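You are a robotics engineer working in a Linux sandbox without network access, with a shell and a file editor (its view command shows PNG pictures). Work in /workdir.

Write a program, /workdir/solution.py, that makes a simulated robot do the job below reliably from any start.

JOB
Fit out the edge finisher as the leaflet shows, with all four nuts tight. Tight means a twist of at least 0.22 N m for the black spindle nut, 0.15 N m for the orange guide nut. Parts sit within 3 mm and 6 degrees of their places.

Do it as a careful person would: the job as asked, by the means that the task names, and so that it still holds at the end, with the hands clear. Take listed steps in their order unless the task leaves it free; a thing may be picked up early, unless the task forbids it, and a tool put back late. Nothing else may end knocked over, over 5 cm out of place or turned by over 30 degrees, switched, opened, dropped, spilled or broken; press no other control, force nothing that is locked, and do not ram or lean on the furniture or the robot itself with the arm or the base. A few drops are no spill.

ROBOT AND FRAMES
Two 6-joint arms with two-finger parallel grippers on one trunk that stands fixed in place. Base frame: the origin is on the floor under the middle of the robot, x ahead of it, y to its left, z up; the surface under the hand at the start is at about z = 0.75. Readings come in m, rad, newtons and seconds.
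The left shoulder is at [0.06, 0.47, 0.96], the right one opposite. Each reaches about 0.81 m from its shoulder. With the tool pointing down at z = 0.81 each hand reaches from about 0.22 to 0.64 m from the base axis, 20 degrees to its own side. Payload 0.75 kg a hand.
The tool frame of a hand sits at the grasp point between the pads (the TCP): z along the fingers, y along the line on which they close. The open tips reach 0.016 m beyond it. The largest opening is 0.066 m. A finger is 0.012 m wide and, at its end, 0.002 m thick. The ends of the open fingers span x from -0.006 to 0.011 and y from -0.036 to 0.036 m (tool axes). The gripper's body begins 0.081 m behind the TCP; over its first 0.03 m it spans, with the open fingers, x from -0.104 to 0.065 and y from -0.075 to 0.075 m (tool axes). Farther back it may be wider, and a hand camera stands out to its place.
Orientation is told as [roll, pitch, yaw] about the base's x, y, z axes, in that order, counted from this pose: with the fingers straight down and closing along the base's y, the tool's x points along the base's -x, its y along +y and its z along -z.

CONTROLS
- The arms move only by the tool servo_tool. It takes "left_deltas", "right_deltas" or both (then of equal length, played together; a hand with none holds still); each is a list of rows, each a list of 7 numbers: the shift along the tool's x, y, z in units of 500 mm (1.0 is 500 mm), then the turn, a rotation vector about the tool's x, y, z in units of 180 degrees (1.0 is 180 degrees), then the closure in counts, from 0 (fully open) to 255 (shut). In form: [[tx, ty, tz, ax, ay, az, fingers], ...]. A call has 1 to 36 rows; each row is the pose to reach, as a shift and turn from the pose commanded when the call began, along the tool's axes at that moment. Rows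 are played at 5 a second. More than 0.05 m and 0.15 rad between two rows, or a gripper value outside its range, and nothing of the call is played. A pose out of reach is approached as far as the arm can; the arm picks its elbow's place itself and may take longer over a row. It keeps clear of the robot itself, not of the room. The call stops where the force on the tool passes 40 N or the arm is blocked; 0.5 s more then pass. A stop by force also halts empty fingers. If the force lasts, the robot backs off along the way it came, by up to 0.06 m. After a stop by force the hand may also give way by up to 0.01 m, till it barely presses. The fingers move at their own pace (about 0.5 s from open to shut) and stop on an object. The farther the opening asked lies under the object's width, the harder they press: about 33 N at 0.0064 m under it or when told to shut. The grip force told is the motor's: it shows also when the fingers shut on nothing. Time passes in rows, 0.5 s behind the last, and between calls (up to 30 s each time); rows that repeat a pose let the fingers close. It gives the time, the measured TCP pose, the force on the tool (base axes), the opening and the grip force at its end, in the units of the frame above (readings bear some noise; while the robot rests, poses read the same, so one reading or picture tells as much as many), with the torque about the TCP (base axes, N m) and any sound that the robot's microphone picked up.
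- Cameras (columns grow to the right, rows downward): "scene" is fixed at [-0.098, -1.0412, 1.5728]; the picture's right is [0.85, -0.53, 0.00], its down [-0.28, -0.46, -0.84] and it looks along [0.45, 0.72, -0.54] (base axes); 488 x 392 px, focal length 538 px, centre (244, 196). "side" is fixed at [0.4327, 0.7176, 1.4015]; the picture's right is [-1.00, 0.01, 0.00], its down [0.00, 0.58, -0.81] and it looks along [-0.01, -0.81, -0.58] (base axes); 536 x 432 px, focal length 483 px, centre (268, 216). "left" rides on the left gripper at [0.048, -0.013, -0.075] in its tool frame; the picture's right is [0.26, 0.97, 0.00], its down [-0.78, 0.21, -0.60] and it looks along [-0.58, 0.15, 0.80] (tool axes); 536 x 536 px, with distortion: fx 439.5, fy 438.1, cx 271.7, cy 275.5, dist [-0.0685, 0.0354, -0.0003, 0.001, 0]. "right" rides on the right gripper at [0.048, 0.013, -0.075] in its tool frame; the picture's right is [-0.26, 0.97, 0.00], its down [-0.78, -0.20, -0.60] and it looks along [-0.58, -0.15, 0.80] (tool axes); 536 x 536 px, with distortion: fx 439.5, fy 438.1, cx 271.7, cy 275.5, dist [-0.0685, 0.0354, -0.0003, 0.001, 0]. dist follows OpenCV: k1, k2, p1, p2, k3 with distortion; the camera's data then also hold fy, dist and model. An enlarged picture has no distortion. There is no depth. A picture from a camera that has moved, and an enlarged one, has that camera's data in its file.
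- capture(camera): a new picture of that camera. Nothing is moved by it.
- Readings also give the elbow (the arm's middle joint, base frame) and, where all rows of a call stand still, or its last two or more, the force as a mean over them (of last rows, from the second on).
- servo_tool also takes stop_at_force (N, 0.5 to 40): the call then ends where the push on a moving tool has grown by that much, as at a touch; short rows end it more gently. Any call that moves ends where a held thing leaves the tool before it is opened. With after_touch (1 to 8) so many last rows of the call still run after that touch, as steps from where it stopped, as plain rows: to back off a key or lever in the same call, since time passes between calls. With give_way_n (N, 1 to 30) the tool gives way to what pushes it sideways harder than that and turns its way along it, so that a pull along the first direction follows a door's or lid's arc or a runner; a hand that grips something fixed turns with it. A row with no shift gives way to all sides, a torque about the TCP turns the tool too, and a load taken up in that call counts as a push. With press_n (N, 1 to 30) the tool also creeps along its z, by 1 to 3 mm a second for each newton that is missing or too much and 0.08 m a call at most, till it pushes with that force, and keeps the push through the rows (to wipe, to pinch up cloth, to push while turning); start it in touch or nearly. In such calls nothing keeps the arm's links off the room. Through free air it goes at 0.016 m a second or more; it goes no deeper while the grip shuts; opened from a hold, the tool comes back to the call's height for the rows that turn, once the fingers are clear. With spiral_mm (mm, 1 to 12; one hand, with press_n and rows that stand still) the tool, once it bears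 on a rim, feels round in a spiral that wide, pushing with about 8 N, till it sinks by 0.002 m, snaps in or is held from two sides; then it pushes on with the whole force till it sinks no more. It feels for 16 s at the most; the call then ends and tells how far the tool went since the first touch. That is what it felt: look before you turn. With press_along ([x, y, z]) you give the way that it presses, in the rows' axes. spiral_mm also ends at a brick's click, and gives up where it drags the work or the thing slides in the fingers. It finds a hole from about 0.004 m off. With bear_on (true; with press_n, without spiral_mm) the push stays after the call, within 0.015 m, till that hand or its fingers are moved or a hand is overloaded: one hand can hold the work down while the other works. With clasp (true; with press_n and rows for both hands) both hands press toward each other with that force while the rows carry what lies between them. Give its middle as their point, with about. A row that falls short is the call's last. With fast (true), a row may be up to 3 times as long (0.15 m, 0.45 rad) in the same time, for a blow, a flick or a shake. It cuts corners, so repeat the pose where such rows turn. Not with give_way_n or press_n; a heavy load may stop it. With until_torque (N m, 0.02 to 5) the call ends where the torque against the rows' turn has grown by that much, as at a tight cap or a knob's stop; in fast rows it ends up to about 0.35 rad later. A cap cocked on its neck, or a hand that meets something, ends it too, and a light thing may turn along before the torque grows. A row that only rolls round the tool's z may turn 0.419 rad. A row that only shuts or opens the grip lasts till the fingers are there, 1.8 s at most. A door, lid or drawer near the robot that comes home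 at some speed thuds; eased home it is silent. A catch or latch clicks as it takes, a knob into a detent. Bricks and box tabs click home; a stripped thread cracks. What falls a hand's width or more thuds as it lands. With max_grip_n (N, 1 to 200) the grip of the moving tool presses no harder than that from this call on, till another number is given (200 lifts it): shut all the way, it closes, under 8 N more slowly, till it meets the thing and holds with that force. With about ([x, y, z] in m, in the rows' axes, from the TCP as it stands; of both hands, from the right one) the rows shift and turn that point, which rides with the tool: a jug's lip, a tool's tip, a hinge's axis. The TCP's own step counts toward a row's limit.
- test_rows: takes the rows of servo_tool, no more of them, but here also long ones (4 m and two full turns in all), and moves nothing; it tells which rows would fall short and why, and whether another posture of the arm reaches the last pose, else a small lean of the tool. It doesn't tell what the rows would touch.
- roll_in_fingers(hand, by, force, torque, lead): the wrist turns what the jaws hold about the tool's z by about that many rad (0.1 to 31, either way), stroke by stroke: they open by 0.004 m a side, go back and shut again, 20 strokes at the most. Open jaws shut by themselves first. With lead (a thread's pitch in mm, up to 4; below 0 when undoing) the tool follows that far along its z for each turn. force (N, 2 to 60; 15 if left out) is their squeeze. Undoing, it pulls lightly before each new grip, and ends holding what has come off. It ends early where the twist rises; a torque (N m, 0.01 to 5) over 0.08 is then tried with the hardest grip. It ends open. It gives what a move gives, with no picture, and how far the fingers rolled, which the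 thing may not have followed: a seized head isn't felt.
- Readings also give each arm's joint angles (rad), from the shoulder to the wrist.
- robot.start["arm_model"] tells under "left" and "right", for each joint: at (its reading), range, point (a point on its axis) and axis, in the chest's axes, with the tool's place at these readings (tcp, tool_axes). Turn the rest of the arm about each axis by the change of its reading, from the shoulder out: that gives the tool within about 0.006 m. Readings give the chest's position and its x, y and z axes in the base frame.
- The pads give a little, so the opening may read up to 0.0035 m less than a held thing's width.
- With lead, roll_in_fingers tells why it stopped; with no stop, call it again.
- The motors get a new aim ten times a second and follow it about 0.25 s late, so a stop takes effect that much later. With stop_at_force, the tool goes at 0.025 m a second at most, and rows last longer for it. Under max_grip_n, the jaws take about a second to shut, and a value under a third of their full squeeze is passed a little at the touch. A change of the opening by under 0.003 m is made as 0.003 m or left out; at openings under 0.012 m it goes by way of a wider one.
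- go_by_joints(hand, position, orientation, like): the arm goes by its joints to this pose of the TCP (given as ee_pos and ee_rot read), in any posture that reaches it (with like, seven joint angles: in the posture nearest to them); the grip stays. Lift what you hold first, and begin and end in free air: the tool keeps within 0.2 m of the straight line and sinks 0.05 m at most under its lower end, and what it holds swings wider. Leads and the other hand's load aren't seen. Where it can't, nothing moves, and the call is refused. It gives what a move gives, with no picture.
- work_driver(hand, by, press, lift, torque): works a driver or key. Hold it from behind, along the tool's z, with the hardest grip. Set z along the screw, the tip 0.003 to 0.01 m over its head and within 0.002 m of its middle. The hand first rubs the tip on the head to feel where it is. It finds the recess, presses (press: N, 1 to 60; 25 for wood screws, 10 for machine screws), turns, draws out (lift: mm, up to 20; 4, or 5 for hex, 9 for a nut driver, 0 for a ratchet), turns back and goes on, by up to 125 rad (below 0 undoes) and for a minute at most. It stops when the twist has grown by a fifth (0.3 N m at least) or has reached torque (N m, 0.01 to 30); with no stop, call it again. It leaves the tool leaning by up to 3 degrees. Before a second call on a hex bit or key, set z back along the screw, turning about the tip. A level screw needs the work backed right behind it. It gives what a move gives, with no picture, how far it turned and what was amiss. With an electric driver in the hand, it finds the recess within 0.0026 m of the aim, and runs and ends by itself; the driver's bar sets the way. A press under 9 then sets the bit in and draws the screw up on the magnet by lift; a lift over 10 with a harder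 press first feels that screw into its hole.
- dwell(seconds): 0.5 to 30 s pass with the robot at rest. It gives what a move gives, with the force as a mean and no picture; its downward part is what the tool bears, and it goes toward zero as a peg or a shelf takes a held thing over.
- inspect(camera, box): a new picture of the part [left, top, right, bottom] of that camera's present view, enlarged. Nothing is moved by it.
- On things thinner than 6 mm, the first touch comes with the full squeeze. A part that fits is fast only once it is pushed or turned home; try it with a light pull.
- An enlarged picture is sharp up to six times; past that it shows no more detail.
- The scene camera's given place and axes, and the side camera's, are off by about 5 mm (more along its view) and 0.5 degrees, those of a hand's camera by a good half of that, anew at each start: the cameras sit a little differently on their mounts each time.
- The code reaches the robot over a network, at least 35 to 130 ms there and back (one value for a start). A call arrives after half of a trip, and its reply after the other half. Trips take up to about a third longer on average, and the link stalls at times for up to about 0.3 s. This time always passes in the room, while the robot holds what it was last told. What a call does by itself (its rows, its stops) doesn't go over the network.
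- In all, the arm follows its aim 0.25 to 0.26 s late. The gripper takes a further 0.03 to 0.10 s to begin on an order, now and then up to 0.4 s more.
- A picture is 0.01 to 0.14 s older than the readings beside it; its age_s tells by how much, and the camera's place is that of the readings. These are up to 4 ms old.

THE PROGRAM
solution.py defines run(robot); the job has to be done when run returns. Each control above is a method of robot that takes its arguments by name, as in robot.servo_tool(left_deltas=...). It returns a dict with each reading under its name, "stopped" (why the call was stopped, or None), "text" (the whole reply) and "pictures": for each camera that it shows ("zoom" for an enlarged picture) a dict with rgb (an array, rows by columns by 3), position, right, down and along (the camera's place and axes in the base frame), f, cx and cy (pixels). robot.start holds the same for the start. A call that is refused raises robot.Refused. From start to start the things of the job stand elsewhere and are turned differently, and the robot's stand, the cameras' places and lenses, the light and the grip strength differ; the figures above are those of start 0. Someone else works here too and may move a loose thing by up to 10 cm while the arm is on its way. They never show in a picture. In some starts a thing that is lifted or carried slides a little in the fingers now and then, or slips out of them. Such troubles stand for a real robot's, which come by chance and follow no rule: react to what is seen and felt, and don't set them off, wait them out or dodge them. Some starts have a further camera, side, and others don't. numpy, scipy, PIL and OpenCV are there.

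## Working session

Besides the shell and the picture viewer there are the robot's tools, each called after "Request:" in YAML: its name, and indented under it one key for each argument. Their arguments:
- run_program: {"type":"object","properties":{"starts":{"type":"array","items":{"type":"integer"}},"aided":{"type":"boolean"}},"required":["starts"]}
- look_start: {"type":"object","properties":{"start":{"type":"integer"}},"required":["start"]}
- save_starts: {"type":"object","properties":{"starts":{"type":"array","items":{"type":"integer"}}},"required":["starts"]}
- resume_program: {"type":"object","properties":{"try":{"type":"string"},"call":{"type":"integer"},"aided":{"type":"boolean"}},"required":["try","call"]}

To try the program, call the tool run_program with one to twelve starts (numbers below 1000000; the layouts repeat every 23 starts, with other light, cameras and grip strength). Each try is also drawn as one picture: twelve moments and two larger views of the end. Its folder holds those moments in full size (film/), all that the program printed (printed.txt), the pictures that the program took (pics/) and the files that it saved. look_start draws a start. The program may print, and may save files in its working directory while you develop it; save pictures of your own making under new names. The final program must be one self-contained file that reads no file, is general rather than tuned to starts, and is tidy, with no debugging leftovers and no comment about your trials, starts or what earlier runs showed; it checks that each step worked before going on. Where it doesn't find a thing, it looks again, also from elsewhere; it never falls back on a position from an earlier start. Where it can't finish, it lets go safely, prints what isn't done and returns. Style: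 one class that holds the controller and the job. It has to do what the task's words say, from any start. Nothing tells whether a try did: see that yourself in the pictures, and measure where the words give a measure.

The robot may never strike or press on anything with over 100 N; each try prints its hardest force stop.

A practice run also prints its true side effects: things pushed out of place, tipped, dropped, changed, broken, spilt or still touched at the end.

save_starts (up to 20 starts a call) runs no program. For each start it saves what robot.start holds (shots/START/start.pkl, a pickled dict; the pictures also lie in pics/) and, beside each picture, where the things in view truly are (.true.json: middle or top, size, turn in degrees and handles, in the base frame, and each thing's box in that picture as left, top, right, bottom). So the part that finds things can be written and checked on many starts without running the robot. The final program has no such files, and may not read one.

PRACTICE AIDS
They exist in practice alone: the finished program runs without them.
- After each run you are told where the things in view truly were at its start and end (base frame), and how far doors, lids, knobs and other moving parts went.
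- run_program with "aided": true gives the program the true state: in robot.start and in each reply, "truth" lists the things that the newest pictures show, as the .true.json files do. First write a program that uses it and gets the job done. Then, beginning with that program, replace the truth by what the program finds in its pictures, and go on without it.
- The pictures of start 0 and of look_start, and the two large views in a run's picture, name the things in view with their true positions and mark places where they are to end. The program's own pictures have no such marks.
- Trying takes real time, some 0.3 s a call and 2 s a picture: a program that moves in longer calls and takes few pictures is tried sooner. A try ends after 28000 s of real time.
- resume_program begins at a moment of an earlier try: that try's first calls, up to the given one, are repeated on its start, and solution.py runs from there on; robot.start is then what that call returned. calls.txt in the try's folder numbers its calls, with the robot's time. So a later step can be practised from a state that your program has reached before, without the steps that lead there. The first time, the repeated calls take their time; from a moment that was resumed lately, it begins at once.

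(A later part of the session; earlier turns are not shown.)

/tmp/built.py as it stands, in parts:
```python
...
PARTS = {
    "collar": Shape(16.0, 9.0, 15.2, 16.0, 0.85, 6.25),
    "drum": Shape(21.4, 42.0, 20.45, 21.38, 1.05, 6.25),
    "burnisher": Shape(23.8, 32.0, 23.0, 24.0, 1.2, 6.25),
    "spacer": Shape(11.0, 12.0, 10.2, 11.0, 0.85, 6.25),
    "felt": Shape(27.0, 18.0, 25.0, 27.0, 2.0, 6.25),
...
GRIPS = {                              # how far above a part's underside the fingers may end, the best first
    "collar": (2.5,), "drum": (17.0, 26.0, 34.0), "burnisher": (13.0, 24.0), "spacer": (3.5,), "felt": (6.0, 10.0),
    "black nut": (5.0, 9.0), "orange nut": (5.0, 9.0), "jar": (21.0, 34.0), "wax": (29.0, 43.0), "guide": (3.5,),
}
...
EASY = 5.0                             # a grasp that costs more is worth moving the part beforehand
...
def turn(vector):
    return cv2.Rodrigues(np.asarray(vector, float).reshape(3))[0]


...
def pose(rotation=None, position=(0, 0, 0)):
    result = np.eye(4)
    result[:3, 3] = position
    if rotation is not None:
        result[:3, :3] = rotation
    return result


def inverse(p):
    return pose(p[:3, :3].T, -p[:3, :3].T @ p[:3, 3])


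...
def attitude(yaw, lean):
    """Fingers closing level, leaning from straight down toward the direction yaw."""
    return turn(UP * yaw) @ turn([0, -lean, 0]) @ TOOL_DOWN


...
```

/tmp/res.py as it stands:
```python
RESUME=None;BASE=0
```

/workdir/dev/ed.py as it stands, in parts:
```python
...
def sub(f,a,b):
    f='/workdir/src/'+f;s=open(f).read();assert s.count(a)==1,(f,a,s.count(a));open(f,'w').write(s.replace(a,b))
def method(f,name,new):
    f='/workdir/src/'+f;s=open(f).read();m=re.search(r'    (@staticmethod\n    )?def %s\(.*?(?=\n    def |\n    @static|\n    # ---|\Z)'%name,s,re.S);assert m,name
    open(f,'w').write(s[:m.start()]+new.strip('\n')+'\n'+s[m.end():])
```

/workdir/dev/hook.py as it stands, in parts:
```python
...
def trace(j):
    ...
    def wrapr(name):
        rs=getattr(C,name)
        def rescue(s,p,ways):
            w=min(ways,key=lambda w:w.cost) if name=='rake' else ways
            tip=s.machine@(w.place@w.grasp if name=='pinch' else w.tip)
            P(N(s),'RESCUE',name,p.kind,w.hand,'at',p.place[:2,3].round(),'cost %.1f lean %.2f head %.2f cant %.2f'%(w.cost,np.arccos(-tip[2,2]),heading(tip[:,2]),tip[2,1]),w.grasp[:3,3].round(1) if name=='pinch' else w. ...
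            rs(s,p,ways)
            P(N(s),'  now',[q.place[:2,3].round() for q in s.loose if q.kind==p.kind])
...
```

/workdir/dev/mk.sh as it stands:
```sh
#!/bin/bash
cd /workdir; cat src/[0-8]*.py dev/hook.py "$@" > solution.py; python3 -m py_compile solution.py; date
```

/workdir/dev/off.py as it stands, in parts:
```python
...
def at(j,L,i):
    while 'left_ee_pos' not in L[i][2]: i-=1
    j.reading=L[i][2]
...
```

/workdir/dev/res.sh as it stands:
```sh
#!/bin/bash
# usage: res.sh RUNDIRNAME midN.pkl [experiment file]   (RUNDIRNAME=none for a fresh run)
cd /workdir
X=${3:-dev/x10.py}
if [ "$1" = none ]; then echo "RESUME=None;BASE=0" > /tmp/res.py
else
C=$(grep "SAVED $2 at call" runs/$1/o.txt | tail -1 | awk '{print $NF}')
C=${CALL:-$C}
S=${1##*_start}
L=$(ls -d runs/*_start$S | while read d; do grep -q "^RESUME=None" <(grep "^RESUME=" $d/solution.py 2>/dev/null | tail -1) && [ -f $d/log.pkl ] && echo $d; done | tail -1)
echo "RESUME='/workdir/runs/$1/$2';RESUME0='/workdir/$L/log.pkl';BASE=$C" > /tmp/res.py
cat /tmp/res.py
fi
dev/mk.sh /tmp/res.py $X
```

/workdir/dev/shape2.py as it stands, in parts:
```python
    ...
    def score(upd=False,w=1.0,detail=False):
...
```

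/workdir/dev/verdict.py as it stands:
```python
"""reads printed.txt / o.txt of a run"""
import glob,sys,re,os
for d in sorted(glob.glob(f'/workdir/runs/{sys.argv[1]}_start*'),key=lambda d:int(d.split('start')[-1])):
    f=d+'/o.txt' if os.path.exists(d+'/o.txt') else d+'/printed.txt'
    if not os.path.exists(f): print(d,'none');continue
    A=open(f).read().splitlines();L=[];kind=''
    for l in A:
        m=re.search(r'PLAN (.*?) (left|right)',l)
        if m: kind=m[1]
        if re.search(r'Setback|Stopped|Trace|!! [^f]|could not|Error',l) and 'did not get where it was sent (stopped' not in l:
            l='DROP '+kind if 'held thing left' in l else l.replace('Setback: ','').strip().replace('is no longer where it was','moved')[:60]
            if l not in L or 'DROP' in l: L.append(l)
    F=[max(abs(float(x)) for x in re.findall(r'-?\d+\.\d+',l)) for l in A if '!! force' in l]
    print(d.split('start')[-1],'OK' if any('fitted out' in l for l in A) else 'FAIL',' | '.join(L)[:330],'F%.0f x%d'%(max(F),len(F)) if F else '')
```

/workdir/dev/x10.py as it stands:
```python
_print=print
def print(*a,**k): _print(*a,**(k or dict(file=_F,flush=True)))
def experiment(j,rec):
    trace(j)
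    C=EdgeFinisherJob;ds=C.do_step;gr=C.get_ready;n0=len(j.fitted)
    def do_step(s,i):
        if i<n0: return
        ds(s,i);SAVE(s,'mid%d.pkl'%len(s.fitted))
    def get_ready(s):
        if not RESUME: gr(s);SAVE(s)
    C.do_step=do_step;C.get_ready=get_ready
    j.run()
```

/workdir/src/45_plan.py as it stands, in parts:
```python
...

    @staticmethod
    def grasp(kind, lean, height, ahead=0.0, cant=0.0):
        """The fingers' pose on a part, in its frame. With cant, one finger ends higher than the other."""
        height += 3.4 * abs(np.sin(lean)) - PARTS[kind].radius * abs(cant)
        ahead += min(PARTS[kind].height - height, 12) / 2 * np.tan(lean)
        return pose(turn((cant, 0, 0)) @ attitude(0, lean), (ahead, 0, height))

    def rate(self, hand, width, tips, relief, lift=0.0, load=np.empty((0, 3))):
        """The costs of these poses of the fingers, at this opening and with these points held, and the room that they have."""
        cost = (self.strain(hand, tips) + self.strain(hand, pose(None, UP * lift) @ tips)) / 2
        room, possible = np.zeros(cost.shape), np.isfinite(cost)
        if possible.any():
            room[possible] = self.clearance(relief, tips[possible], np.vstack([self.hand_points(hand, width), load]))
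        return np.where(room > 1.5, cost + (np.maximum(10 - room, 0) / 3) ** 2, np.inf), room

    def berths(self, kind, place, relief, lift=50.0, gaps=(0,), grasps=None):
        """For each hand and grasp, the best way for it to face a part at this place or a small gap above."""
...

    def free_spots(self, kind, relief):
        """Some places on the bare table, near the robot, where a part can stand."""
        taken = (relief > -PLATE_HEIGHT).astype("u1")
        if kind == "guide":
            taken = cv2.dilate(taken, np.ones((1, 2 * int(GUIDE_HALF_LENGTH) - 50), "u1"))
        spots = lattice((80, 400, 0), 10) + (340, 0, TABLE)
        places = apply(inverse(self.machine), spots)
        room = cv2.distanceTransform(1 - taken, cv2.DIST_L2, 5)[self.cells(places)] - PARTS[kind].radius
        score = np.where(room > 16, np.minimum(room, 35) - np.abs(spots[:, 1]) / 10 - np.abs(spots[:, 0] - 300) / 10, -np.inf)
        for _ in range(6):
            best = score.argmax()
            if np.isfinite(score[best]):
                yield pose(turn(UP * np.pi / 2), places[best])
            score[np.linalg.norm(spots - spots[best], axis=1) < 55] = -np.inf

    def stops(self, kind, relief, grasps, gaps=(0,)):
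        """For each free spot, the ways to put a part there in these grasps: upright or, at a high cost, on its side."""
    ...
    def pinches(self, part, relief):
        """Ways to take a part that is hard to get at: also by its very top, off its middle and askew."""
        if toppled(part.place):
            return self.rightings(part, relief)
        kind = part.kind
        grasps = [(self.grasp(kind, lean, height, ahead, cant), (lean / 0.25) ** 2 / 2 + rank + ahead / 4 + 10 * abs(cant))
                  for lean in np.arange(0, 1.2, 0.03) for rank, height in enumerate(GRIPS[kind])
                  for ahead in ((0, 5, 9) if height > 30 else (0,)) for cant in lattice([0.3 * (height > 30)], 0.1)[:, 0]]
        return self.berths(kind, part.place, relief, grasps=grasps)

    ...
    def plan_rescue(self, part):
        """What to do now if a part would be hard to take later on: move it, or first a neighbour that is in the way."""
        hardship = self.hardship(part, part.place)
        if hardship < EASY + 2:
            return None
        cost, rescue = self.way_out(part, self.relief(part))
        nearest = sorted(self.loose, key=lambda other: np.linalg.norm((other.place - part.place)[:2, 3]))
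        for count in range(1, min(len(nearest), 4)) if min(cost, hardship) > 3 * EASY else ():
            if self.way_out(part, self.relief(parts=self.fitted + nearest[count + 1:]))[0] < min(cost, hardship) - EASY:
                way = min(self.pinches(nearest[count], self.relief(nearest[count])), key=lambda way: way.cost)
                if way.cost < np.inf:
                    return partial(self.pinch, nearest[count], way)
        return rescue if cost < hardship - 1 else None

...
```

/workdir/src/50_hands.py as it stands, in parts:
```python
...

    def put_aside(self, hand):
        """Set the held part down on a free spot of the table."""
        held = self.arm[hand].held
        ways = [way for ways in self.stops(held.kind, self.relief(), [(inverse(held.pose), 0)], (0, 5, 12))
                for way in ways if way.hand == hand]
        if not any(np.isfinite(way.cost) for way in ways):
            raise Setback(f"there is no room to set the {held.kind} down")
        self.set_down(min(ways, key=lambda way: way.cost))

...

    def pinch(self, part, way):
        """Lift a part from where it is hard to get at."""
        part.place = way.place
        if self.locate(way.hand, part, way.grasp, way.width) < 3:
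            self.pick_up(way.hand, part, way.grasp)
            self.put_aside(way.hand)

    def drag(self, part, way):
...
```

```bash
cd /workdir/dev; cat > e_tmp.py <<'EOF'
from ed import *
sub('45_plan.py','''    def free_spots(self, kind, relief):
        """Some places on the bare table, near the robot, where a part can stand."""
''','''    def free_spots(self, kind, relief, shunned=()):
        """Some places on the bare table, near the robot and far from the shunned parts, where a part can stand."""
''')
sub('45_plan.py','''        for _ in range(6):
            best = score.argmax()''','''        for part in shunned:
            score -= np.maximum(150 - np.linalg.norm((places - part.place[:3, 3])[:, :2], axis=1), 0) * 2
        for _ in range(6):
            best = score.argmax()''')
method('45_plan.py','stops','''    def stops(self, kind, relief, grasps, gaps=(0,), shunned=()):
        """For each free spot, the ways to put a part there in these grasps: upright, or on its side to be stood up next."""
        radius, height = PARTS[kind][:2]
        for spot in self.free_spots(kind, relief, shunned):
            yield self.berths(kind, spot, relief, gaps=gaps, grasps=grasps)
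            for side in (1, -1) if kind != "guide" else ():
                place = spot @ pose(turn((0, side * np.pi / 2, 0)), (-side * height / 2, 0, radius))
                onward = min(way.cost for way in self.berths(kind, place, relief, grasps=self.side_grasps(kind, 1.0)))
                yield self.berths(kind, place, relief, grasps=[(grasp, effort + 3 * EASY + min(onward, 50)) for grasp, effort in grasps])
''')
sub('45_plan.py','''    def rate(self, hand''','''    @staticmethod
    def side_grasps(kind, most):
        """Grasps that lean so far from a part's axis that they can take it lying; their costs."""
        return [(pose(attitude(0, side * lean), (3 * side, 0, height + 3.4 * np.sin(lean))), rank + lean)
                for side in (1, -1) for lean in np.arange(0.4, most + 0.05, 0.1) for rank, height in enumerate(GRIPS[kind])]

    def rate(self, hand''')
sub('45_plan.py','''        kind = part.kind
        grasps = [(pose(attitude(0, side * lean), (3 * side, 0, height + 3.4 * np.sin(lean))), rank + lean)
                  for side in (1, -1) for lean in np.arange(0.4, 1.65, 0.1) for rank, height in enumerate(GRIPS[kind])]
''','''        kind, grasps = part.kind, self.side_grasps(part.kind, 1.6)
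''')
sub('45_plan.py','partial(self.pinch, nearest[count], way)','partial(self.pinch, nearest[count], way, [part])')
sub('50_hands.py','def put_aside(self, hand):','def put_aside(self, hand, shunned=()):')
sub('50_hands.py','[(inverse(held.pose), 0)], (0, 5, 12))','[(inverse(held.pose), 0)], (0, 5, 12), shunned)')
sub('50_hands.py','''    def pinch(self, part, way):
        """Lift a part from where it is hard to get at."""''','''    def pinch(self, part, way, hindered=()):
        """Lift a part from where it is hard to get at, or hinders others."""''')
sub('50_hands.py','self.put_aside(way.hand)\n','self.put_aside(way.hand, hindered)\n')
EOF
python3 e_tmp.py; sed -i 's/def rescue(s,p,ways):/def rescue(s,p,ways,*more):/; s/rs(s,p,ways)/rs(s,p,ways,*more)/' hook.py; timeout 500 python3 tp1.py 48 | tr -d "'" | tail -20; cat k1.py | head -20; cat sw2.py | head -50
```

```text
drum [377.  83.] [-72. 172.] yaw 5.1 [19.0, 3.6] 2.1s
black nut [ 341. -145.] [-166. -104.] yaw 0.8 [18.2, 3.9] 2.0s
orange nut [338. 384.] [-53. 321.] yaw 3.9 [26.8, 9.4] 1.8s
wax [316.  -4.] [-133.  -60.] yaw 2.5 [19.3, 2.3] 1.2s
drum [581. 230.] [ 92. 166.] yaw 0.9 [20.0, 3.2] 2.3s
jar [454. 330.] [-43. 273.] yaw 2.8 [20.5, 6.3] 1.9s
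orange nut [ 484. -154.] [  37. -208.] yaw 0.9 [19.1, 4.2] 2.3s
jar [488. 178.] [ 39. 268.] yaw 5.8 [18.8, 3.6] 2.4s
burnisher [ 208. -253.] [-187. -316.] yaw 4.8 [inf] 0.9s
orange nut [327. 148.] [-171.  285.] yaw 2.7 [19.6, 5.3] 1.8s
wax [ 654. -234.] [ 163. -298.] yaw 1.5 [inf] 0.5s
black nut [288. 269.] [-104.  207.] yaw 2.6 [21.3, 13.3] 2.1s
orange nut [ 682. -142.] [ 134. -154.] yaw 5.2 [inf] 0.7s
orange nut [442. 266.] [-46. 204.] yaw 5.5 [19.8, 7.2] 1.9s
black nut [501.  57.] [  3. 191.] yaw 4.2 [inf] 0.8s
orange nut [ 630. -192.] [  82. -204.] yaw 3.8 [18.5, 3.8] 2.0s
jar [587. 152.] [137. 242.] yaw 0.5 [inf] 0.8s
orange nut [ 455. -152.] [   8. -206.] yaw 1.2 [19.4, 4.2] 1.7s
{wax: np.float64(0.88), jar: np.float64(0.88), drum: np.float64(1.0), burnisher: np.float64(0.88), black nut: np.float64(0.88), orange nut: np.float64(0.88)}
from off import *
CASES={8:('043_start8','orange nut',(112,-93)),13:('047_start13','collar',(105,-44)),15:('047_start15','spacer',(102,-40)),16:('047_start16','collar',(101,-15)),18:('047_start18','collar',(104,-57)),21:('047_start21','spacer',(109,-8)),19:('047_start19','drum',(109,95))}
def load(r,name='mid.pkl'):
    j=EdgeFinisherJob.__new__(EdgeFinisherJob);j.__dict__.update(pickle.load(open(f'/workdir/runs/{r}/{name}','rb')))
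    for a in j.arm.values(): a.troubles=[]
    return j
def case(n):
    r,kind,w=CASES[n];j=load(r)
    return j,min([q for q in j.loose if q.kind==kind],key=lambda q:np.linalg.norm(q.place[:2,3]-w))
def draw(j,tag=''):
    im=cv2.applyColorMap(np.clip(30*np.sqrt(j.relief()+PLATE_HEIGHT),0,255).astype('u1')[::-1,::-1],cv2.COLORMAP_JET)[120:700]
    im=cv2.resize(im,None,fx=.52,fy=.52,interpolation=cv2.INTER_AREA);cv2.putText(im,tag,(5,20),0,.6,(255,255,255),2);return im
if __name__=='__main__':
    ims=[]
    for n in CASES:
        j,p=case(n);ims.append(draw(j,'%d %s'%(n,j.machine[:2,3].round())))
        print(n,p.kind,p.place[:2,3].round(),'yaw %.2f'%heading(j.machine[:,0]),[(q.kind,q.place[:2,3].round().tolist()) for q in j.loose if q is not p and q.place[0,3]>60],[(q.place[:2,3].round(),round(heading(q.place[:,0]),2)) for q in j.loose if q.kind=='guide'])
    while len(ims)%3: ims.append(0*ims[0])
    cv2.imwrite('/workdir/v/a.png',np.vstack([np.hstack(ims[i:i+3]) for i in range(0,len(ims),3)]))
from sw import *
def make2(seed):
    r=np.random.default_rng(seed);L=seed%23;j=load(RUNS[L])
    if RUNS[L].startswith('047'): j.clutter[j.clutter==6-PLATE_HEIGHT]=-PLATE_HEIGHT
    kind=list(PARTS)[(seed//3)%10];idx=[s.kind for s in STEPS].index(kind);j.fitted=[]
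    for k,site,seat in STEPS[:idx]:
        p=min([p for p in j.loose if p.kind==k],key=lambda p:p.place[0,3]);j.loose=[q for q in j.loose if q is not p]
        j.fitted.append(SimpleNamespace(kind=k,place=pose(turn(UP*np.pi/2),(*SITES[site][:2],seat))))
    p=[p for p in j.loose if p.kind==kind][0]
    free=cv2.distanceTransform((j.relief(p)==-PLATE_HEIGHT).astype('u1'),cv2.DIST_L2,5)
    if kind=='guide': return None
    for _ in range(5000):
        pl=pose(p.place[:3,:3],(r.uniform(90,260),r.uniform(-330,330),-PLATE_HEIGHT))
        w=apply(j.machine,pl[:3,3]);d=min(np.linalg.norm(w+UP*15-a.shoulder) for a in j.arm.values())
        if min(free[j.cells(c)]-rad for c,rad,*_ in j.cylinders(kind,pl))>8 and 715<d<790 and abs(pl[1,3])>140:
            p.place=pl;return j,p,idx,d,w
def two(seed):
    m=make2(seed)
    if not m: return None
    j,p,idx,d,w=m;h=j.hardship(p,p.place)
    if h<EASY+2: return seed,'easy'
    t=time.time();r=j.plan_rescue(p);c=np.inf;x=''
    if r: c=min(x.cost for x in r.args[1]) if r.func.__name__=='rake' else r.args[1].cost
    name=(r.func.__name__+('' if r.args[0] is p else '-nb') if r else 'hard' if np.isfinite(h) else 'NONE')
    if name=='rake' and idx>12: name='RAKE-late'
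    if name=='pinch':
        way=r.args[1];rel=j.relief(p)
        ws=[v.cost for spot in j.free_spots(p.kind,rel) for v in j.berths(p.kind,spot,rel,gaps=(0,5,12),grasps=[(way.grasp,0)]) if v.hand==way.hand]
        x='lean %.2f aside %.1f'%(np.arctan2(way.grasp[0,2],-way.grasp[2,2]),min(ws))
    return seed,name,'L%d'%(seed%23),p.kind,p.place[:2,3].round().tolist(),w[:2].round().tolist(),'d %.0f h %.1f c %.1f t %.0f'%(d,h,c,time.time()-t),x
if __name__=='__main__':
    import multiprocessing as mp,collections
    seeds=range(int(sys.argv[1])) if len(sys.argv)==2 else list(map(int,sys.argv[1:]))
    R=[r for r in mp.Pool(2).imap_unordered(two,seeds) if r]
    print(collections.Counter(r[1] for r in R))
    for r in sorted(R,key=lambda r:r[1:2]+r[3:4]):
        if r[1] not in ('easy','drag'): print(*r)
```

```bash
cd /workdir; cp -r src src_bak_061; dev/res.sh none x; df -h /workdir | tail -1; du -sh runs
```

```text
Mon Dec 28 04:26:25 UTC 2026
/dev/vda        252G   17G   65G  21% /
15G	runs
```

Request:
run_program:
  starts: [69,70,71,72,73,74,75,76,77,78,79,80]
  aided: true

```text
start 69: the program ran to its end; ended at 2361 s after 1278 calls; force stops 0; side effects: none; picture: runs/061_start69/film.png
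truly, at the start (base frame, m): steel collar middle [0.509, 0.185, 0.754], turned -93.0 degrees; sanding drum middle [0.276, 0.052, 0.771], turned 106.0 degrees; steel collar middle [0.579, -0.049, 0.756], turned 103.0 degrees; steel collar middle [0.371, -0.328, 0.754], turned -95.0 degrees; grooved burnisher middle [0.589, -0.168, 0.766], turned -120.0 degrees; brass spacer middle [0.285, -0.271, 0.756], turned 144.0 degrees; felt buff middle [0.445, -0.327, 0.759], turned -75.0 degrees; steel collar middle [0.526, -0.358, 0.754], turned -43.0 degrees; strap guide middle [0.269, -0.113, 0.756], turned -102.0 degrees; beeswax stick middle [0.569, -0.259, 0.777], turned -6.0 degrees; little gum jar middle [0.566, 0.211, 0.77], turned 136.0 degrees; black spindle nut middle [0.492, 0.259, 0.758], turned 11.0 degrees; orange guide nut middle [0.283, 0.206, 0.758], turned -2.0 degrees; black spindle nut middle [0.341, -0.211, 0.758], turned -92.0 degrees; orange guide nut middle [0.583, -0.39, 0.758], turned -62.0 degrees; scrap tray middle [0.395, -0.533, 0.763], turned -90.0 degrees
truly, at the end (base frame, m): steel collar middle [0.457, -0.04, 0.857], turned -83.0 degrees; sanding drum middle [0.457, -0.04, 0.832], turned 77.0 degrees; steel collar middle [0.457, -0.14, 0.877], turned 123.0 degrees; steel collar middle [0.457, -0.14, 0.806], turned -24.0 degrees; grooved burnisher middle [0.457, -0.141, 0.827], turned -80.0 degrees; brass spacer middle [0.456, -0.14, 0.849], turned 144.0 degrees; felt buff middle [0.456, -0.14, 0.864], turned -55.0 degrees; steel collar middle [0.456, -0.04, 0.806], turned -2.0 degrees; strap guide middle [0.385, -0.091, 0.808], turned -90.0 degrees; beeswax stick middle [0.505, -0.196, 0.829], turned 1.0 degrees; little gum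 jar middle [0.502, 0.014, 0.822], turned 116.0 degrees; black spindle nut middle [0.457, -0.14, 0.89], turned -180.0 degrees; orange guide nut middle [0.385, 0.005, 0.822], turned -30.0 degrees; black spindle nut middle [0.457, -0.04, 0.87], turned -96.0 degrees; orange guide nut middle [0.385, -0.185, 0.822], turned -35.0 degrees; scrap tray middle [0.395, -0.533, 0.763], turned -90.0 degrees

start 70: the program ran to its end; ended at 2559 s after 1369 calls; force stops 0; side effects: none; picture: runs/061_start70/film.png
truly, at the start (base frame, m): steel collar middle [0.339, -0.002, 0.754], turned -149.0 degrees; sanding drum middle [0.455, 0.131, 0.771], turned -166.0 degrees; steel collar middle [0.569, 0.1, 0.754], turned -122.0 degrees; steel collar middle [0.242, -0.1, 0.754], turned 177.0 degrees; grooved burnisher middle [0.522, -0.35, 0.766], turned -178.0 degrees; brass spacer middle [0.536, -0.293, 0.756], turned 63.0 degrees; felt buff middle [0.564, -0.196, 0.759], turned 145.0 degrees; steel collar middle [0.313, -0.364, 0.754], turned 7.0 degrees; strap guide middle [0.323, -0.19, 0.756], turned 96.0 degrees; beeswax stick middle [0.587, -0.125, 0.777], turned -175.0 degrees; little gum jar middle [0.564, 0.032, 0.77], turned -61.0 degrees; black spindle nut middle [0.231, 0.026, 0.758], turned -8.0 degrees; orange guide nut middle [0.401, 0.245, 0.758], turned -111.0 degrees; black spindle nut middle [0.236, -0.221, 0.758], turned 135.0 degrees; orange guide nut middle [0.425, -0.298, 0.758], turned 9.0 degrees; care tray middle [0.396, 0.4, 0.764], turned -90.0 degrees
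truly, at the end (base frame, m): steel collar middle [0.457, -0.04, 0.857], turned -100.0 degrees; sanding drum middle [0.457, -0.04, 0.832], turned -147.0 degrees; steel collar middle [0.456, -0.14, 0.877], turned -172.0 degrees; steel collar middle [0.456, -0.141, 0.806], turned -114.0 degrees; grooved burnisher middle [0.457, -0.141, 0.827], turned -148.0 degrees; brass spacer middle [0.457, -0.14, 0.849], turned 83.0 degrees; felt buff middle [0.457, -0.14, 0.864], turned -156.0 degrees; steel collar middle [0.458, -0.04, 0.806], turned -23.0 degrees; strap guide middle [0.386, -0.09, 0.808], turned 90.0 degrees; beeswax stick middle [0.505, -0.196, 0.829], turned 180.0 degrees; little gum jar middle [0.503, 0.012, 0.822], turned -81.0 degrees; black spindle nut middle [0.457, -0.14, 0.89], turned -84.0 degrees; orange guide nut middle [0.385, 0.005, 0.822], turned -162.0 degrees; black spindle nut middle [0.457, -0.04, 0.87], turned 14.0 degrees; orange guide nut middle [0.385, -0.185, 0.822], turned -12.0 degrees; scrap tray middle [0.395, -0.533, 0.763], turned -90.0 degrees

start 71: the program ran to its end; ended at 2594 s after 1480 calls; force stops 0; side effects: none; picture: runs/061_start71/film.png
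truly, at the start (base frame, m): steel collar middle [0.445, 0.175, 0.754], turned -101.0 degrees; sanding drum middle [0.281, -0.046, 0.771], turned 179.0 degrees; steel collar middle [0.634, 0.206, 0.754], turned 88.0 degrees; steel collar middle [0.29, -0.277, 0.754], turned -57.0 degrees; grooved burnisher middle [0.361, -0.289, 0.766], turned -93.0 degrees; brass spacer middle [0.431, -0.242, 0.756], turned 135.0 degrees; felt buff middle [0.582, -0.222, 0.759], turned -11.0 degrees; steel collar middle [0.344, -0.365, 0.754], turned -161.0 degrees; strap guide middle [0.361, -0.036, 0.756], turned -100.0 degrees; beeswax stick middle [0.661, -0.324, 0.777], turned -84.0 degrees; little gum jar middle [0.359, 0.195, 0.77], turned 101.0 degrees; black spindle nut middle [0.585, 0.176, 0.758], turned -90.0 degrees; orange guide nut middle [0.27, 0.295, 0.758], turned 48.0 degrees; black spindle nut middle [0.607, -0.301, 0.758], turned -96.0 degrees; orange guide nut middle [0.64, -0.093, 0.758], turned 117.0 degrees
truly, at the end (base frame, m): steel collar middle [0.507, 0.01, 0.857], turned -152.0 degrees; sanding drum middle [0.506, 0.01, 0.832], turned -151.0 degrees; steel collar middle [0.507, 0.01, 0.806], turned 51.0 degrees; steel collar middle [0.507, -0.091, 0.877], turned -128.0 degrees; grooved burnisher middle [0.507, -0.09, 0.827], turned -83.0 degrees; brass spacer middle [0.507, -0.09, 0.849], turned 145.0 degrees; felt buff middle [0.506, -0.09, 0.864], turned -21.0 degrees; steel collar middle [0.507, -0.09, 0.806], turned 158.0 degrees; strap guide middle [0.435, -0.04, 0.808], turned -90.0 degrees; beeswax stick middle [0.556, -0.146, 0.829], turned -90.0 degrees; little gum jar middle [0.554, 0.063, 0.822], turned 62.0 degrees; black spindle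 nut middle [0.507, 0.01, 0.87], turned -166.0 degrees; orange guide nut middle [0.435, 0.055, 0.822], turned -4.0 degrees; black spindle nut middle [0.507, -0.09, 0.89], turned -178.0 degrees; orange guide nut middle [0.435, -0.135, 0.822], turned 45.0 degrees; scrap tray middle [0.445, -0.483, 0.763], turned -90.0 degrees

start 72: the program ran to its end; ended at 2547 s after 1448 calls; force stops 0; side effects: none; picture: runs/061_start72/film.png
truly, at the start (base frame, m): steel collar middle [0.575, 0.232, 0.754], turned -45.0 degrees; sanding drum middle [0.337, 0.204, 0.771], turned -26.0 degrees; steel collar middle [0.406, 0.33, 0.754], turned -75.0 degrees; steel collar middle [0.32, 0.035, 0.754], turned -178.0 degrees; grooved burnisher middle [0.358, -0.048, 0.766], turned -60.0 degrees; brass spacer middle [0.234, -0.097, 0.756], turned 132.0 degrees; felt buff middle [0.444, -0.092, 0.759], turned 82.0 degrees; steel collar middle [0.518, -0.091, 0.754], turned 13.0 degrees; strap guide middle [0.227, 0.179, 0.756], turned 82.0 degrees; beeswax stick middle [0.563, 0.119, 0.777], turned -108.0 degrees; little gum jar middle [0.313, 0.357, 0.77], turned -151.0 degrees; black spindle nut middle [0.565, 0.402, 0.758], turned -9.0 degrees; orange guide nut middle [0.232, 0.343, 0.758], turned 13.0 degrees; black spindle nut middle [0.294, -0.169, 0.758], turned 35.0 degrees; orange guide nut middle [0.601, -0.167, 0.758], turned -163.0 degrees; leaflet middle [0.734, 0.211, 0.883], turned -95.0 degrees
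truly, at the end (base frame, m): steel collar middle [0.457, 0.159, 0.857], turned -121.0 degrees; sanding drum middle [0.457, 0.16, 0.832], turned -67.0 degrees; steel collar middle [0.457, 0.16, 0.806], turned -95.0 degrees; steel collar middle [0.457, 0.06, 0.806], turned 162.0 degrees; grooved burnisher middle [0.458, 0.06, 0.827], turned 0.0 degrees; brass spacer middle [0.457, 0.06, 0.849], turned 172.0 degrees; felt buff middle [0.457, 0.06, 0.864], turned 110.0 degrees; steel collar middle [0.457, 0.06, 0.877], turned 88.0 degrees; strap guide middle [0.386, 0.109, 0.808], turned 90.0 degrees; beeswax stick middle [0.506, 0.004, 0.829], turned 179.0 degrees; little gum jar middle [0.502, 0.213, 0.822], turned -162.0 degrees; black spindle nut middle [0.457, 0.16, 0.87], turned -91.0 degrees; orange guide nut middle [0.385, 0.205, 0.822], turned -57.0 degrees; black spindle nut middle [0.457, 0.06, 0.89], turned -29.0 degrees; orange guide nut middle [0.385, 0.015, 0.822], turned -163.0 degrees; green casket middle [0.428, -0.52, 0.792], turned -90.0 degrees

start 73: the program ran to its end; ended at 2327 s after 1281 calls; force stops 0; side effects: none; picture: runs/061_start73/film.png
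truly, at the start (base frame, m): steel collar middle [0.292, 0.232, 0.754], turned 123.0 degrees; sanding drum middle [0.537, 0.274, 0.771], turned -158.0 degrees; steel collar middle [0.222, 0.315, 0.754], turned -121.0 degrees; steel collar middle [0.339, -0.15, 0.754], turned -97.0 degrees; grooved burnisher middle [0.336, 0.019, 0.766], turned 171.0 degrees; brass spacer middle [0.415, -0.317, 0.756], turned -12.0 degrees; felt buff middle [0.698, -0.209, 0.759], turned -83.0 degrees; steel collar middle [0.494, -0.183, 0.754], turned -91.0 degrees; strap guide middle [0.256, -0.13, 0.756], turned 92.0 degrees; beeswax stick middle [0.617, -0.217, 0.777], turned -55.0 degrees; little gum jar middle [0.344, 0.16, 0.77], turned 165.0 degrees; black spindle nut middle [0.327, 0.358, 0.758], turned 0.0 degrees; orange guide nut middle [0.355, 0.227, 0.758], turned -11.0 degrees; black spindle nut middle [0.336, -0.271, 0.758], turned 46.0 degrees; orange guide nut middle [0.309, -0.072, 0.758], turned 13.0 degrees; scrap tray middle [0.395, -0.433, 0.763], turned -90.0 degrees
truly, at the end (base frame, m): steel collar middle [0.457, 0.061, 0.806], turned 133.0 degrees; sanding drum middle [0.457, 0.06, 0.832], turned 171.0 degrees; steel collar middle [0.457, 0.06, 0.857], turned -61.0 degrees; steel collar middle [0.457, -0.04, 0.877], turned -77.0 degrees; grooved burnisher middle [0.457, -0.041, 0.827], turned -139.0 degrees; brass spacer middle [0.457, -0.04, 0.849], turned -11.0 degrees; felt buff middle [0.457, -0.04, 0.864], turned -72.0 degrees; steel collar middle [0.457, -0.041, 0.806], turned -71.0 degrees; strap guide middle [0.385, 0.01, 0.808], turned 90.0 degrees; beeswax stick middle [0.506, -0.097, 0.829], turned -90.0 degrees; little gum jar middle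 [0.503, 0.112, 0.822], turned 175.0 degrees; black spindle nut middle [0.457, 0.06, 0.87], turned -117.0 degrees; orange guide nut middle [0.385, 0.105, 0.822], turned -50.0 degrees; black spindle nut middle [0.457, -0.04, 0.89], turned -96.0 degrees; orange guide nut middle [0.385, -0.085, 0.822], turned -9.0 degrees; scrap tray middle [0.395, -0.433, 0.763], turned -90.0 degrees

start 74: the simulator could not run this start; take another

start 75: the program ran to its end; ended at 2390 s after 1366 calls; force stops 0; side effects: none; picture: runs/061_start75/film.png
truly, at the start (base frame, m): steel collar middle [0.456, 0.259, 0.754], turned 172.0 degrees; sanding drum middle [0.371, 0.201, 0.771], turned -178.0 degrees; steel collar middle [0.471, 0.07, 0.754], turned 17.0 degrees; steel collar middle [0.319, -0.128, 0.754], turned 140.0 degrees; grooved burnisher middle [0.298, -0.203, 0.766], turned -176.0 degrees; brass spacer middle [0.577, -0.346, 0.756], turned 174.0 degrees; felt buff middle [0.42, -0.294, 0.759], turned 57.0 degrees; steel collar middle [0.317, -0.377, 0.754], turned 88.0 degrees; strap guide middle [0.301, 0.039, 0.756], turned 99.0 degrees; beeswax stick middle [0.508, -0.265, 0.777], turned -134.0 degrees; little gum jar middle [0.376, 0.093, 0.77], turned 76.0 degrees; black spindle nut middle [0.549, 0.072, 0.758], turned -11.0 degrees; orange guide nut middle [0.274, 0.204, 0.758], turned 151.0 degrees; black spindle nut middle [0.248, -0.347, 0.758], turned 74.0 degrees; orange guide nut middle [0.341, -0.292, 0.758], turned -140.0 degrees; care tray middle [0.396, 0.4, 0.764], turned -90.0 degrees
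truly, at the end (base frame, m): steel collar middle [0.457, -0.14, 0.877], turned 60.0 degrees; sanding drum middle [0.457, -0.039, 0.832], turned -138.0 degrees; steel collar middle [0.458, -0.04, 0.857], turned 77.0 degrees; steel collar middle [0.457, -0.04, 0.806], turned 159.0 degrees; grooved burnisher middle [0.457, -0.14, 0.827], turned 173.0 degrees; brass spacer middle [0.457, -0.141, 0.849], turned -157.0 degrees; felt buff middle [0.457, -0.14, 0.864], turned 67.0 degrees; steel collar middle [0.456, -0.14, 0.806], turned 148.0 degrees; strap guide middle [0.385, -0.091, 0.808], turned 90.0 degrees; beeswax stick middle [0.505, -0.196, 0.829], turned -180.0 degrees; little gum jar middle [0.503, 0.013, 0.822], turned 76.0 degrees; black spindle nut middle [0.457, -0.14, 0.89], turned 176.0 degrees; orange guide nut middle [0.385, 0.005, 0.822], turned 105.0 degrees; black spindle nut middle [0.457, -0.04, 0.87], turned 167.0 degrees; orange guide nut middle [0.385, -0.185, 0.822], turned 145.0 degrees; scrap tray middle [0.395, -0.533, 0.763], turned -90.0 degrees

start 76: the simulator could not run this start; take another

start 77: the program ran to its end; ended at 2478 s after 1434 calls; force stops 0; side effects: none; picture: runs/061_start77/film.png
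truly, at the start (base frame, m): steel collar middle [0.329, 0.382, 0.754], turned -159.0 degrees; sanding drum middle [0.481, 0.267, 0.771], turned -17.0 degrees; steel collar middle [0.364, 0.31, 0.754], turned 123.0 degrees; steel collar middle [0.384, 0.111, 0.754], turned 87.0 degrees; grooved burnisher middle [0.461, -0.169, 0.766], turned 91.0 degrees; brass spacer middle [0.571, -0.158, 0.756], turned -10.0 degrees; felt buff middle [0.327, -0.216, 0.759], turned -135.0 degrees; steel collar middle [0.327, -0.013, 0.754], turned -102.0 degrees; strap guide middle [0.267, -0.015, 0.756], turned -94.0 degrees; beeswax stick middle [0.393, -0.051, 0.777], turned 77.0 degrees; little gum jar middle [0.662, 0.321, 0.77], turned 68.0 degrees; black spindle nut middle [0.618, 0.204, 0.758], turned -45.0 degrees; orange guide nut middle [0.345, 0.201, 0.758], turned 38.0 degrees; black spindle nut middle [0.633, -0.18, 0.758], turned -71.0 degrees; orange guide nut middle [0.607, -0.033, 0.758], turned 4.0 degrees
truly, at the end (base frame, m): steel collar middle [0.507, 0.01, 0.877], turned -120.0 degrees; sanding drum middle [0.507, 0.11, 0.832], turned -27.0 degrees; steel collar middle [0.506, 0.11, 0.857], turned 113.0 degrees; steel collar middle [0.507, 0.01, 0.806], turned 48.0 degrees; grooved burnisher middle [0.507, 0.01, 0.827], turned 71.0 degrees; brass spacer middle [0.506, 0.009, 0.849], turned 10.0 degrees; felt buff middle [0.507, 0.01, 0.864], turned 169.0 degrees; steel collar middle [0.507, 0.11, 0.806], turned -83.0 degrees; strap guide middle [0.436, 0.059, 0.808], turned -90.0 degrees; beeswax stick middle [0.555, -0.045, 0.829], turned 91.0 degrees; little gum jar middle [0.552, 0.163, 0.822], turned 48.0 degrees; black spindle nut middle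 [0.507, 0.11, 0.87], turned -116.0 degrees; orange guide nut middle [0.435, 0.155, 0.822], turned -19.0 degrees; black spindle nut middle [0.507, 0.01, 0.89], turned -128.0 degrees; orange guide nut middle [0.435, -0.035, 0.822], turned -40.0 degrees; scrap tray middle [0.445, -0.383, 0.763], turned -90.0 degrees

start 78: the simulator could not run this start; take another

start 79: the program ran to its end; ended at 2593 s after 1520 calls; force stops 0; side effects: none; picture: runs/061_start79/film.png
truly, at the start (base frame, m): steel collar middle [0.342, 0.283, 0.754], turned -97.0 degrees; sanding drum middle [0.374, -0.151, 0.771], turned 61.0 degrees; steel collar middle [0.581, 0.23, 0.754], turned -47.0 degrees; steel collar middle [0.611, -0.152, 0.754], turned -178.0 degrees; grooved burnisher middle [0.38, -0.312, 0.766], turned 134.0 degrees; brass spacer middle [0.392, -0.006, 0.756], turned -10.0 degrees; felt buff middle [0.568, -0.247, 0.759], turned -171.0 degrees; steel collar middle [0.383, -0.082, 0.754], turned -159.0 degrees; strap guide middle [0.33, 0.137, 0.756], turned 109.0 degrees; beeswax stick middle [0.283, -0.272, 0.777], turned 132.0 degrees; little gum jar middle [0.605, -0.043, 0.77], turned -113.0 degrees; black spindle nut middle [0.652, 0.266, 0.758], turned -77.0 degrees; orange guide nut middle [0.47, 0.157, 0.758], turned 160.0 degrees; black spindle nut middle [0.583, -0.327, 0.758], turned -28.0 degrees; orange guide nut middle [0.424, -0.213, 0.758], turned -172.0 degrees; scrap tray middle [0.445, -0.483, 0.763], turned -90.0 degrees
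truly, at the end (base frame, m): steel collar middle [0.507, -0.09, 0.877], turned -159.0 degrees; sanding drum middle [0.507, 0.01, 0.832], turned 110.0 degrees; steel collar middle [0.507, 0.01, 0.806], turned -67.0 degrees; steel collar middle [0.507, -0.09, 0.806], turned -173.0 degrees; grooved burnisher middle [0.507, -0.09, 0.827], turned 143.0 degrees; brass spacer middle [0.508, -0.09, 0.849], turned 29.0 degrees; felt buff middle [0.507, -0.09, 0.864], turned -151.0 degrees; steel collar middle [0.507, 0.011, 0.857], turned 171.0 degrees; strap guide middle [0.435, -0.039, 0.808], turned 90.0 degrees; beeswax stick middle [0.554, -0.146, 0.829], turned 0.0 degrees; little gum jar middle [0.553, 0.064, 0.822], turned -23.0 degrees; black spindle nut middle [0.507, 0.01, 0.87], turned -169.0 degrees; orange guide nut middle [0.435, 0.055, 0.822], turned 122.0 degrees; black spindle nut middle [0.507, -0.09, 0.89], turned -62.0 degrees; orange guide nut middle [0.435, -0.135, 0.822], turned 118.0 degrees; scrap tray middle [0.445, -0.483, 0.763], turned -90.0 degrees

start 80: the program ran to its end; ended at 2531 s after 1380 calls; force stops 0; side effects: none; picture: runs/061_start80/film.png
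truly, at the start (base frame, m): steel collar middle [0.579, 0.302, 0.754], turned -127.0 degrees; sanding drum middle [0.37, 0.337, 0.771], turned -1.0 degrees; steel collar middle [0.563, 0.225, 0.754], turned -77.0 degrees; steel collar middle [0.384, -0.053, 0.754], turned -147.0 degrees; grooved burnisher middle [0.28, 0.004, 0.766], turned 97.0 degrees; brass spacer middle [0.493, -0.123, 0.756], turned -148.0 degrees; felt buff middle [0.357, -0.149, 0.759], turned -160.0 degrees; steel collar middle [0.249, -0.19, 0.754], turned 125.0 degrees; strap guide middle [0.244, 0.211, 0.756], turned 86.0 degrees; beeswax stick middle [0.456, -0.063, 0.777], turned -137.0 degrees; little gum jar middle [0.575, 0.385, 0.77], turned 12.0 degrees; black spindle nut middle [0.309, 0.078, 0.758], turned 62.0 degrees; orange guide nut middle [0.585, 0.165, 0.758], turned 30.0 degrees; black spindle nut middle [0.577, -0.051, 0.758], turned -108.0 degrees; orange guide nut middle [0.567, 0.065, 0.758], turned -71.0 degrees; scrap tray middle [0.395, -0.333, 0.763], turned -90.0 degrees
truly, at the end (base frame, m): steel collar middle [0.457, 0.161, 0.806], turned -127.0 degrees; sanding drum middle [0.456, 0.16, 0.832], turned -23.0 degrees; steel collar middle [0.457, 0.06, 0.806], turned 33.0 degrees; steel collar middle [0.457, 0.16, 0.857], turned -153.0 degrees; grooved burnisher middle [0.457, 0.06, 0.827], turned 127.0 degrees; brass spacer middle [0.457, 0.06, 0.849], turned -108.0 degrees; felt buff middle [0.457, 0.06, 0.864], turned -126.0 degrees; steel collar middle [0.457, 0.061, 0.877], turned -154.0 degrees; strap guide middle [0.384, 0.11, 0.808], turned 90.0 degrees; beeswax stick middle [0.506, 0.004, 0.829], turned -90.0 degrees; little gum jar middle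 [0.503, 0.213, 0.822], turned -29.0 degrees; black spindle nut middle [0.457, 0.16, 0.87], turned -5.0 degrees; orange guide nut middle [0.385, 0.205, 0.822], turned -58.0 degrees; black spindle nut middle [0.457, 0.06, 0.89], turned 175.0 degrees; orange guide nut middle [0.385, 0.015, 0.822], turned -158.0 degrees; green casket middle [0.428, -0.52, 0.792], turned -90.0 degrees
```

```bash
cd /workdir; python3 dev/verdict.py 061; for d in runs/061_start* runs/055_start{57,61,63,58}; do echo $d $(stat -c %y $d/solution.py | cut -c12-19) $(stat -c %y $d/o.txt | cut -c12-19) $(du -sm $d | cut -f1)MB pics $(ls $d/pics 2>/dev/null | wc -l) $(tail -1 $d/o.txt | cut -c1-60); done; ls runs/061_start74 | grep -v -E "^(o_|m_|mid)"; free -m; dmesg 2>/dev/null | tail -3
```

```text
69 OK  
70 OK  
71 OK the orange nut moved. 
72 OK DROP collar F17 x1
73 OK  
74 FAIL the jar does not sit well in the fingers. | the collar moved. 
75 OK  
76 FAIL  
77 OK  
78 FAIL  
79 OK  
80 OK #757    !! stopped in row 19 (left hand): the torque grew by 
runs/061_start69 04:26:57 05:27:45 138MB pics 384 overtravel [[0.4, 1.5, 2.9, 4.0], [0.3, 1.6, 2.7, 3.2]]
runs/061_start70 04:26:48 05:33:33 141MB pics 400 overtravel [[0.4, 1.2, 3.1, 4.0], [0.2, 1.7, 3.1, 6.4]]
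runs/061_start71 04:26:48 05:31:38 157MB pics 416 overtravel [[0.7, 1.9, 3.9, 5.0], [0.5, 2.8, 6.0, 6.8]]
runs/061_start72 04:26:58 05:34:51 147MB pics 426 overtravel [[0.5, 1.2, 3.4, 4.0], [0.3, 1.7, 4.9, 6.6]]
runs/061_start73 04:26:49 05:28:29 145MB pics 354 overtravel [[0.5, 1.5, 4.7, 4.9], [0.4, 2.3, 3.9, 4.3]]
runs/061_start74 04:27:08 05:18:13 68MB pics 186 #356 PLAN collar left lean 0.10 z 2.8 from [ 95. 260.] yaw -
runs/061_start75 04:26:58 05:30:11 147MB pics 370 overtravel [[0.8, 1.8, 2.8, 3.4], [0.7, 2.3, 4.5, 8.5]]
runs/061_start76 04:27:09 05:20:53 44MB pics 174 #331 PLAN jar left lean 0.20 z 21.7 from [-174. -155.] yaw -
runs/061_start77 04:26:58 05:29:50 141MB pics 422 overtravel [[0.4, 1.6, 2.9, 3.6], [0.3, 2.2, 5.0, 6.3]]
runs/061_start78 04:27:09 05:21:40 41MB pics 138 #218 RESCUE drag guide left at [-115. 55.] cost 0.8 lean 0
runs/061_start79 04:27:07 05:30:52 158MB pics 430 overtravel [[0.7, 2.6, 5.4, 8.0], [0.9, 2.8, 6.5, 8.8]]
runs/061_start80 04:26:48 05:30:27 156MB pics 388 overtravel [[0.5, 1.7, 3.4, 3.5], [0.6, 1.9, 5.1, 5.7]]
runs/055_start57 01:11:57 01:26:11 110MB pics 276 #793 gauge d [0.6 0.3 0. ] [-0.3 -0.1 -0. ] share 0.71 at
runs/055_start61 01:11:45 01:25:46 105MB pics 302 #589 STOCK missing ['burnisher'] weakest [('orange nut', 2.4
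runs/055_start63 01:11:58 01:26:13 117MB pics 296 #774 gauge d [-0.3 -0.4 0.1] [-0. -0.1 -0. ] share 0.73
runs/055_start58 01:11:58 01:49:18 158MB pics 412 overtravel [[0.6, 1.6, 2.9, 3.3], [0.3, 2.1, 4.1, 5.1]]
o.txt
pics
printed.txt
solution.py
               total        used        free      shared  buff/cache   available
Mem:            3984         387        2925          13         936        3597
Swap:              0           0           0
```

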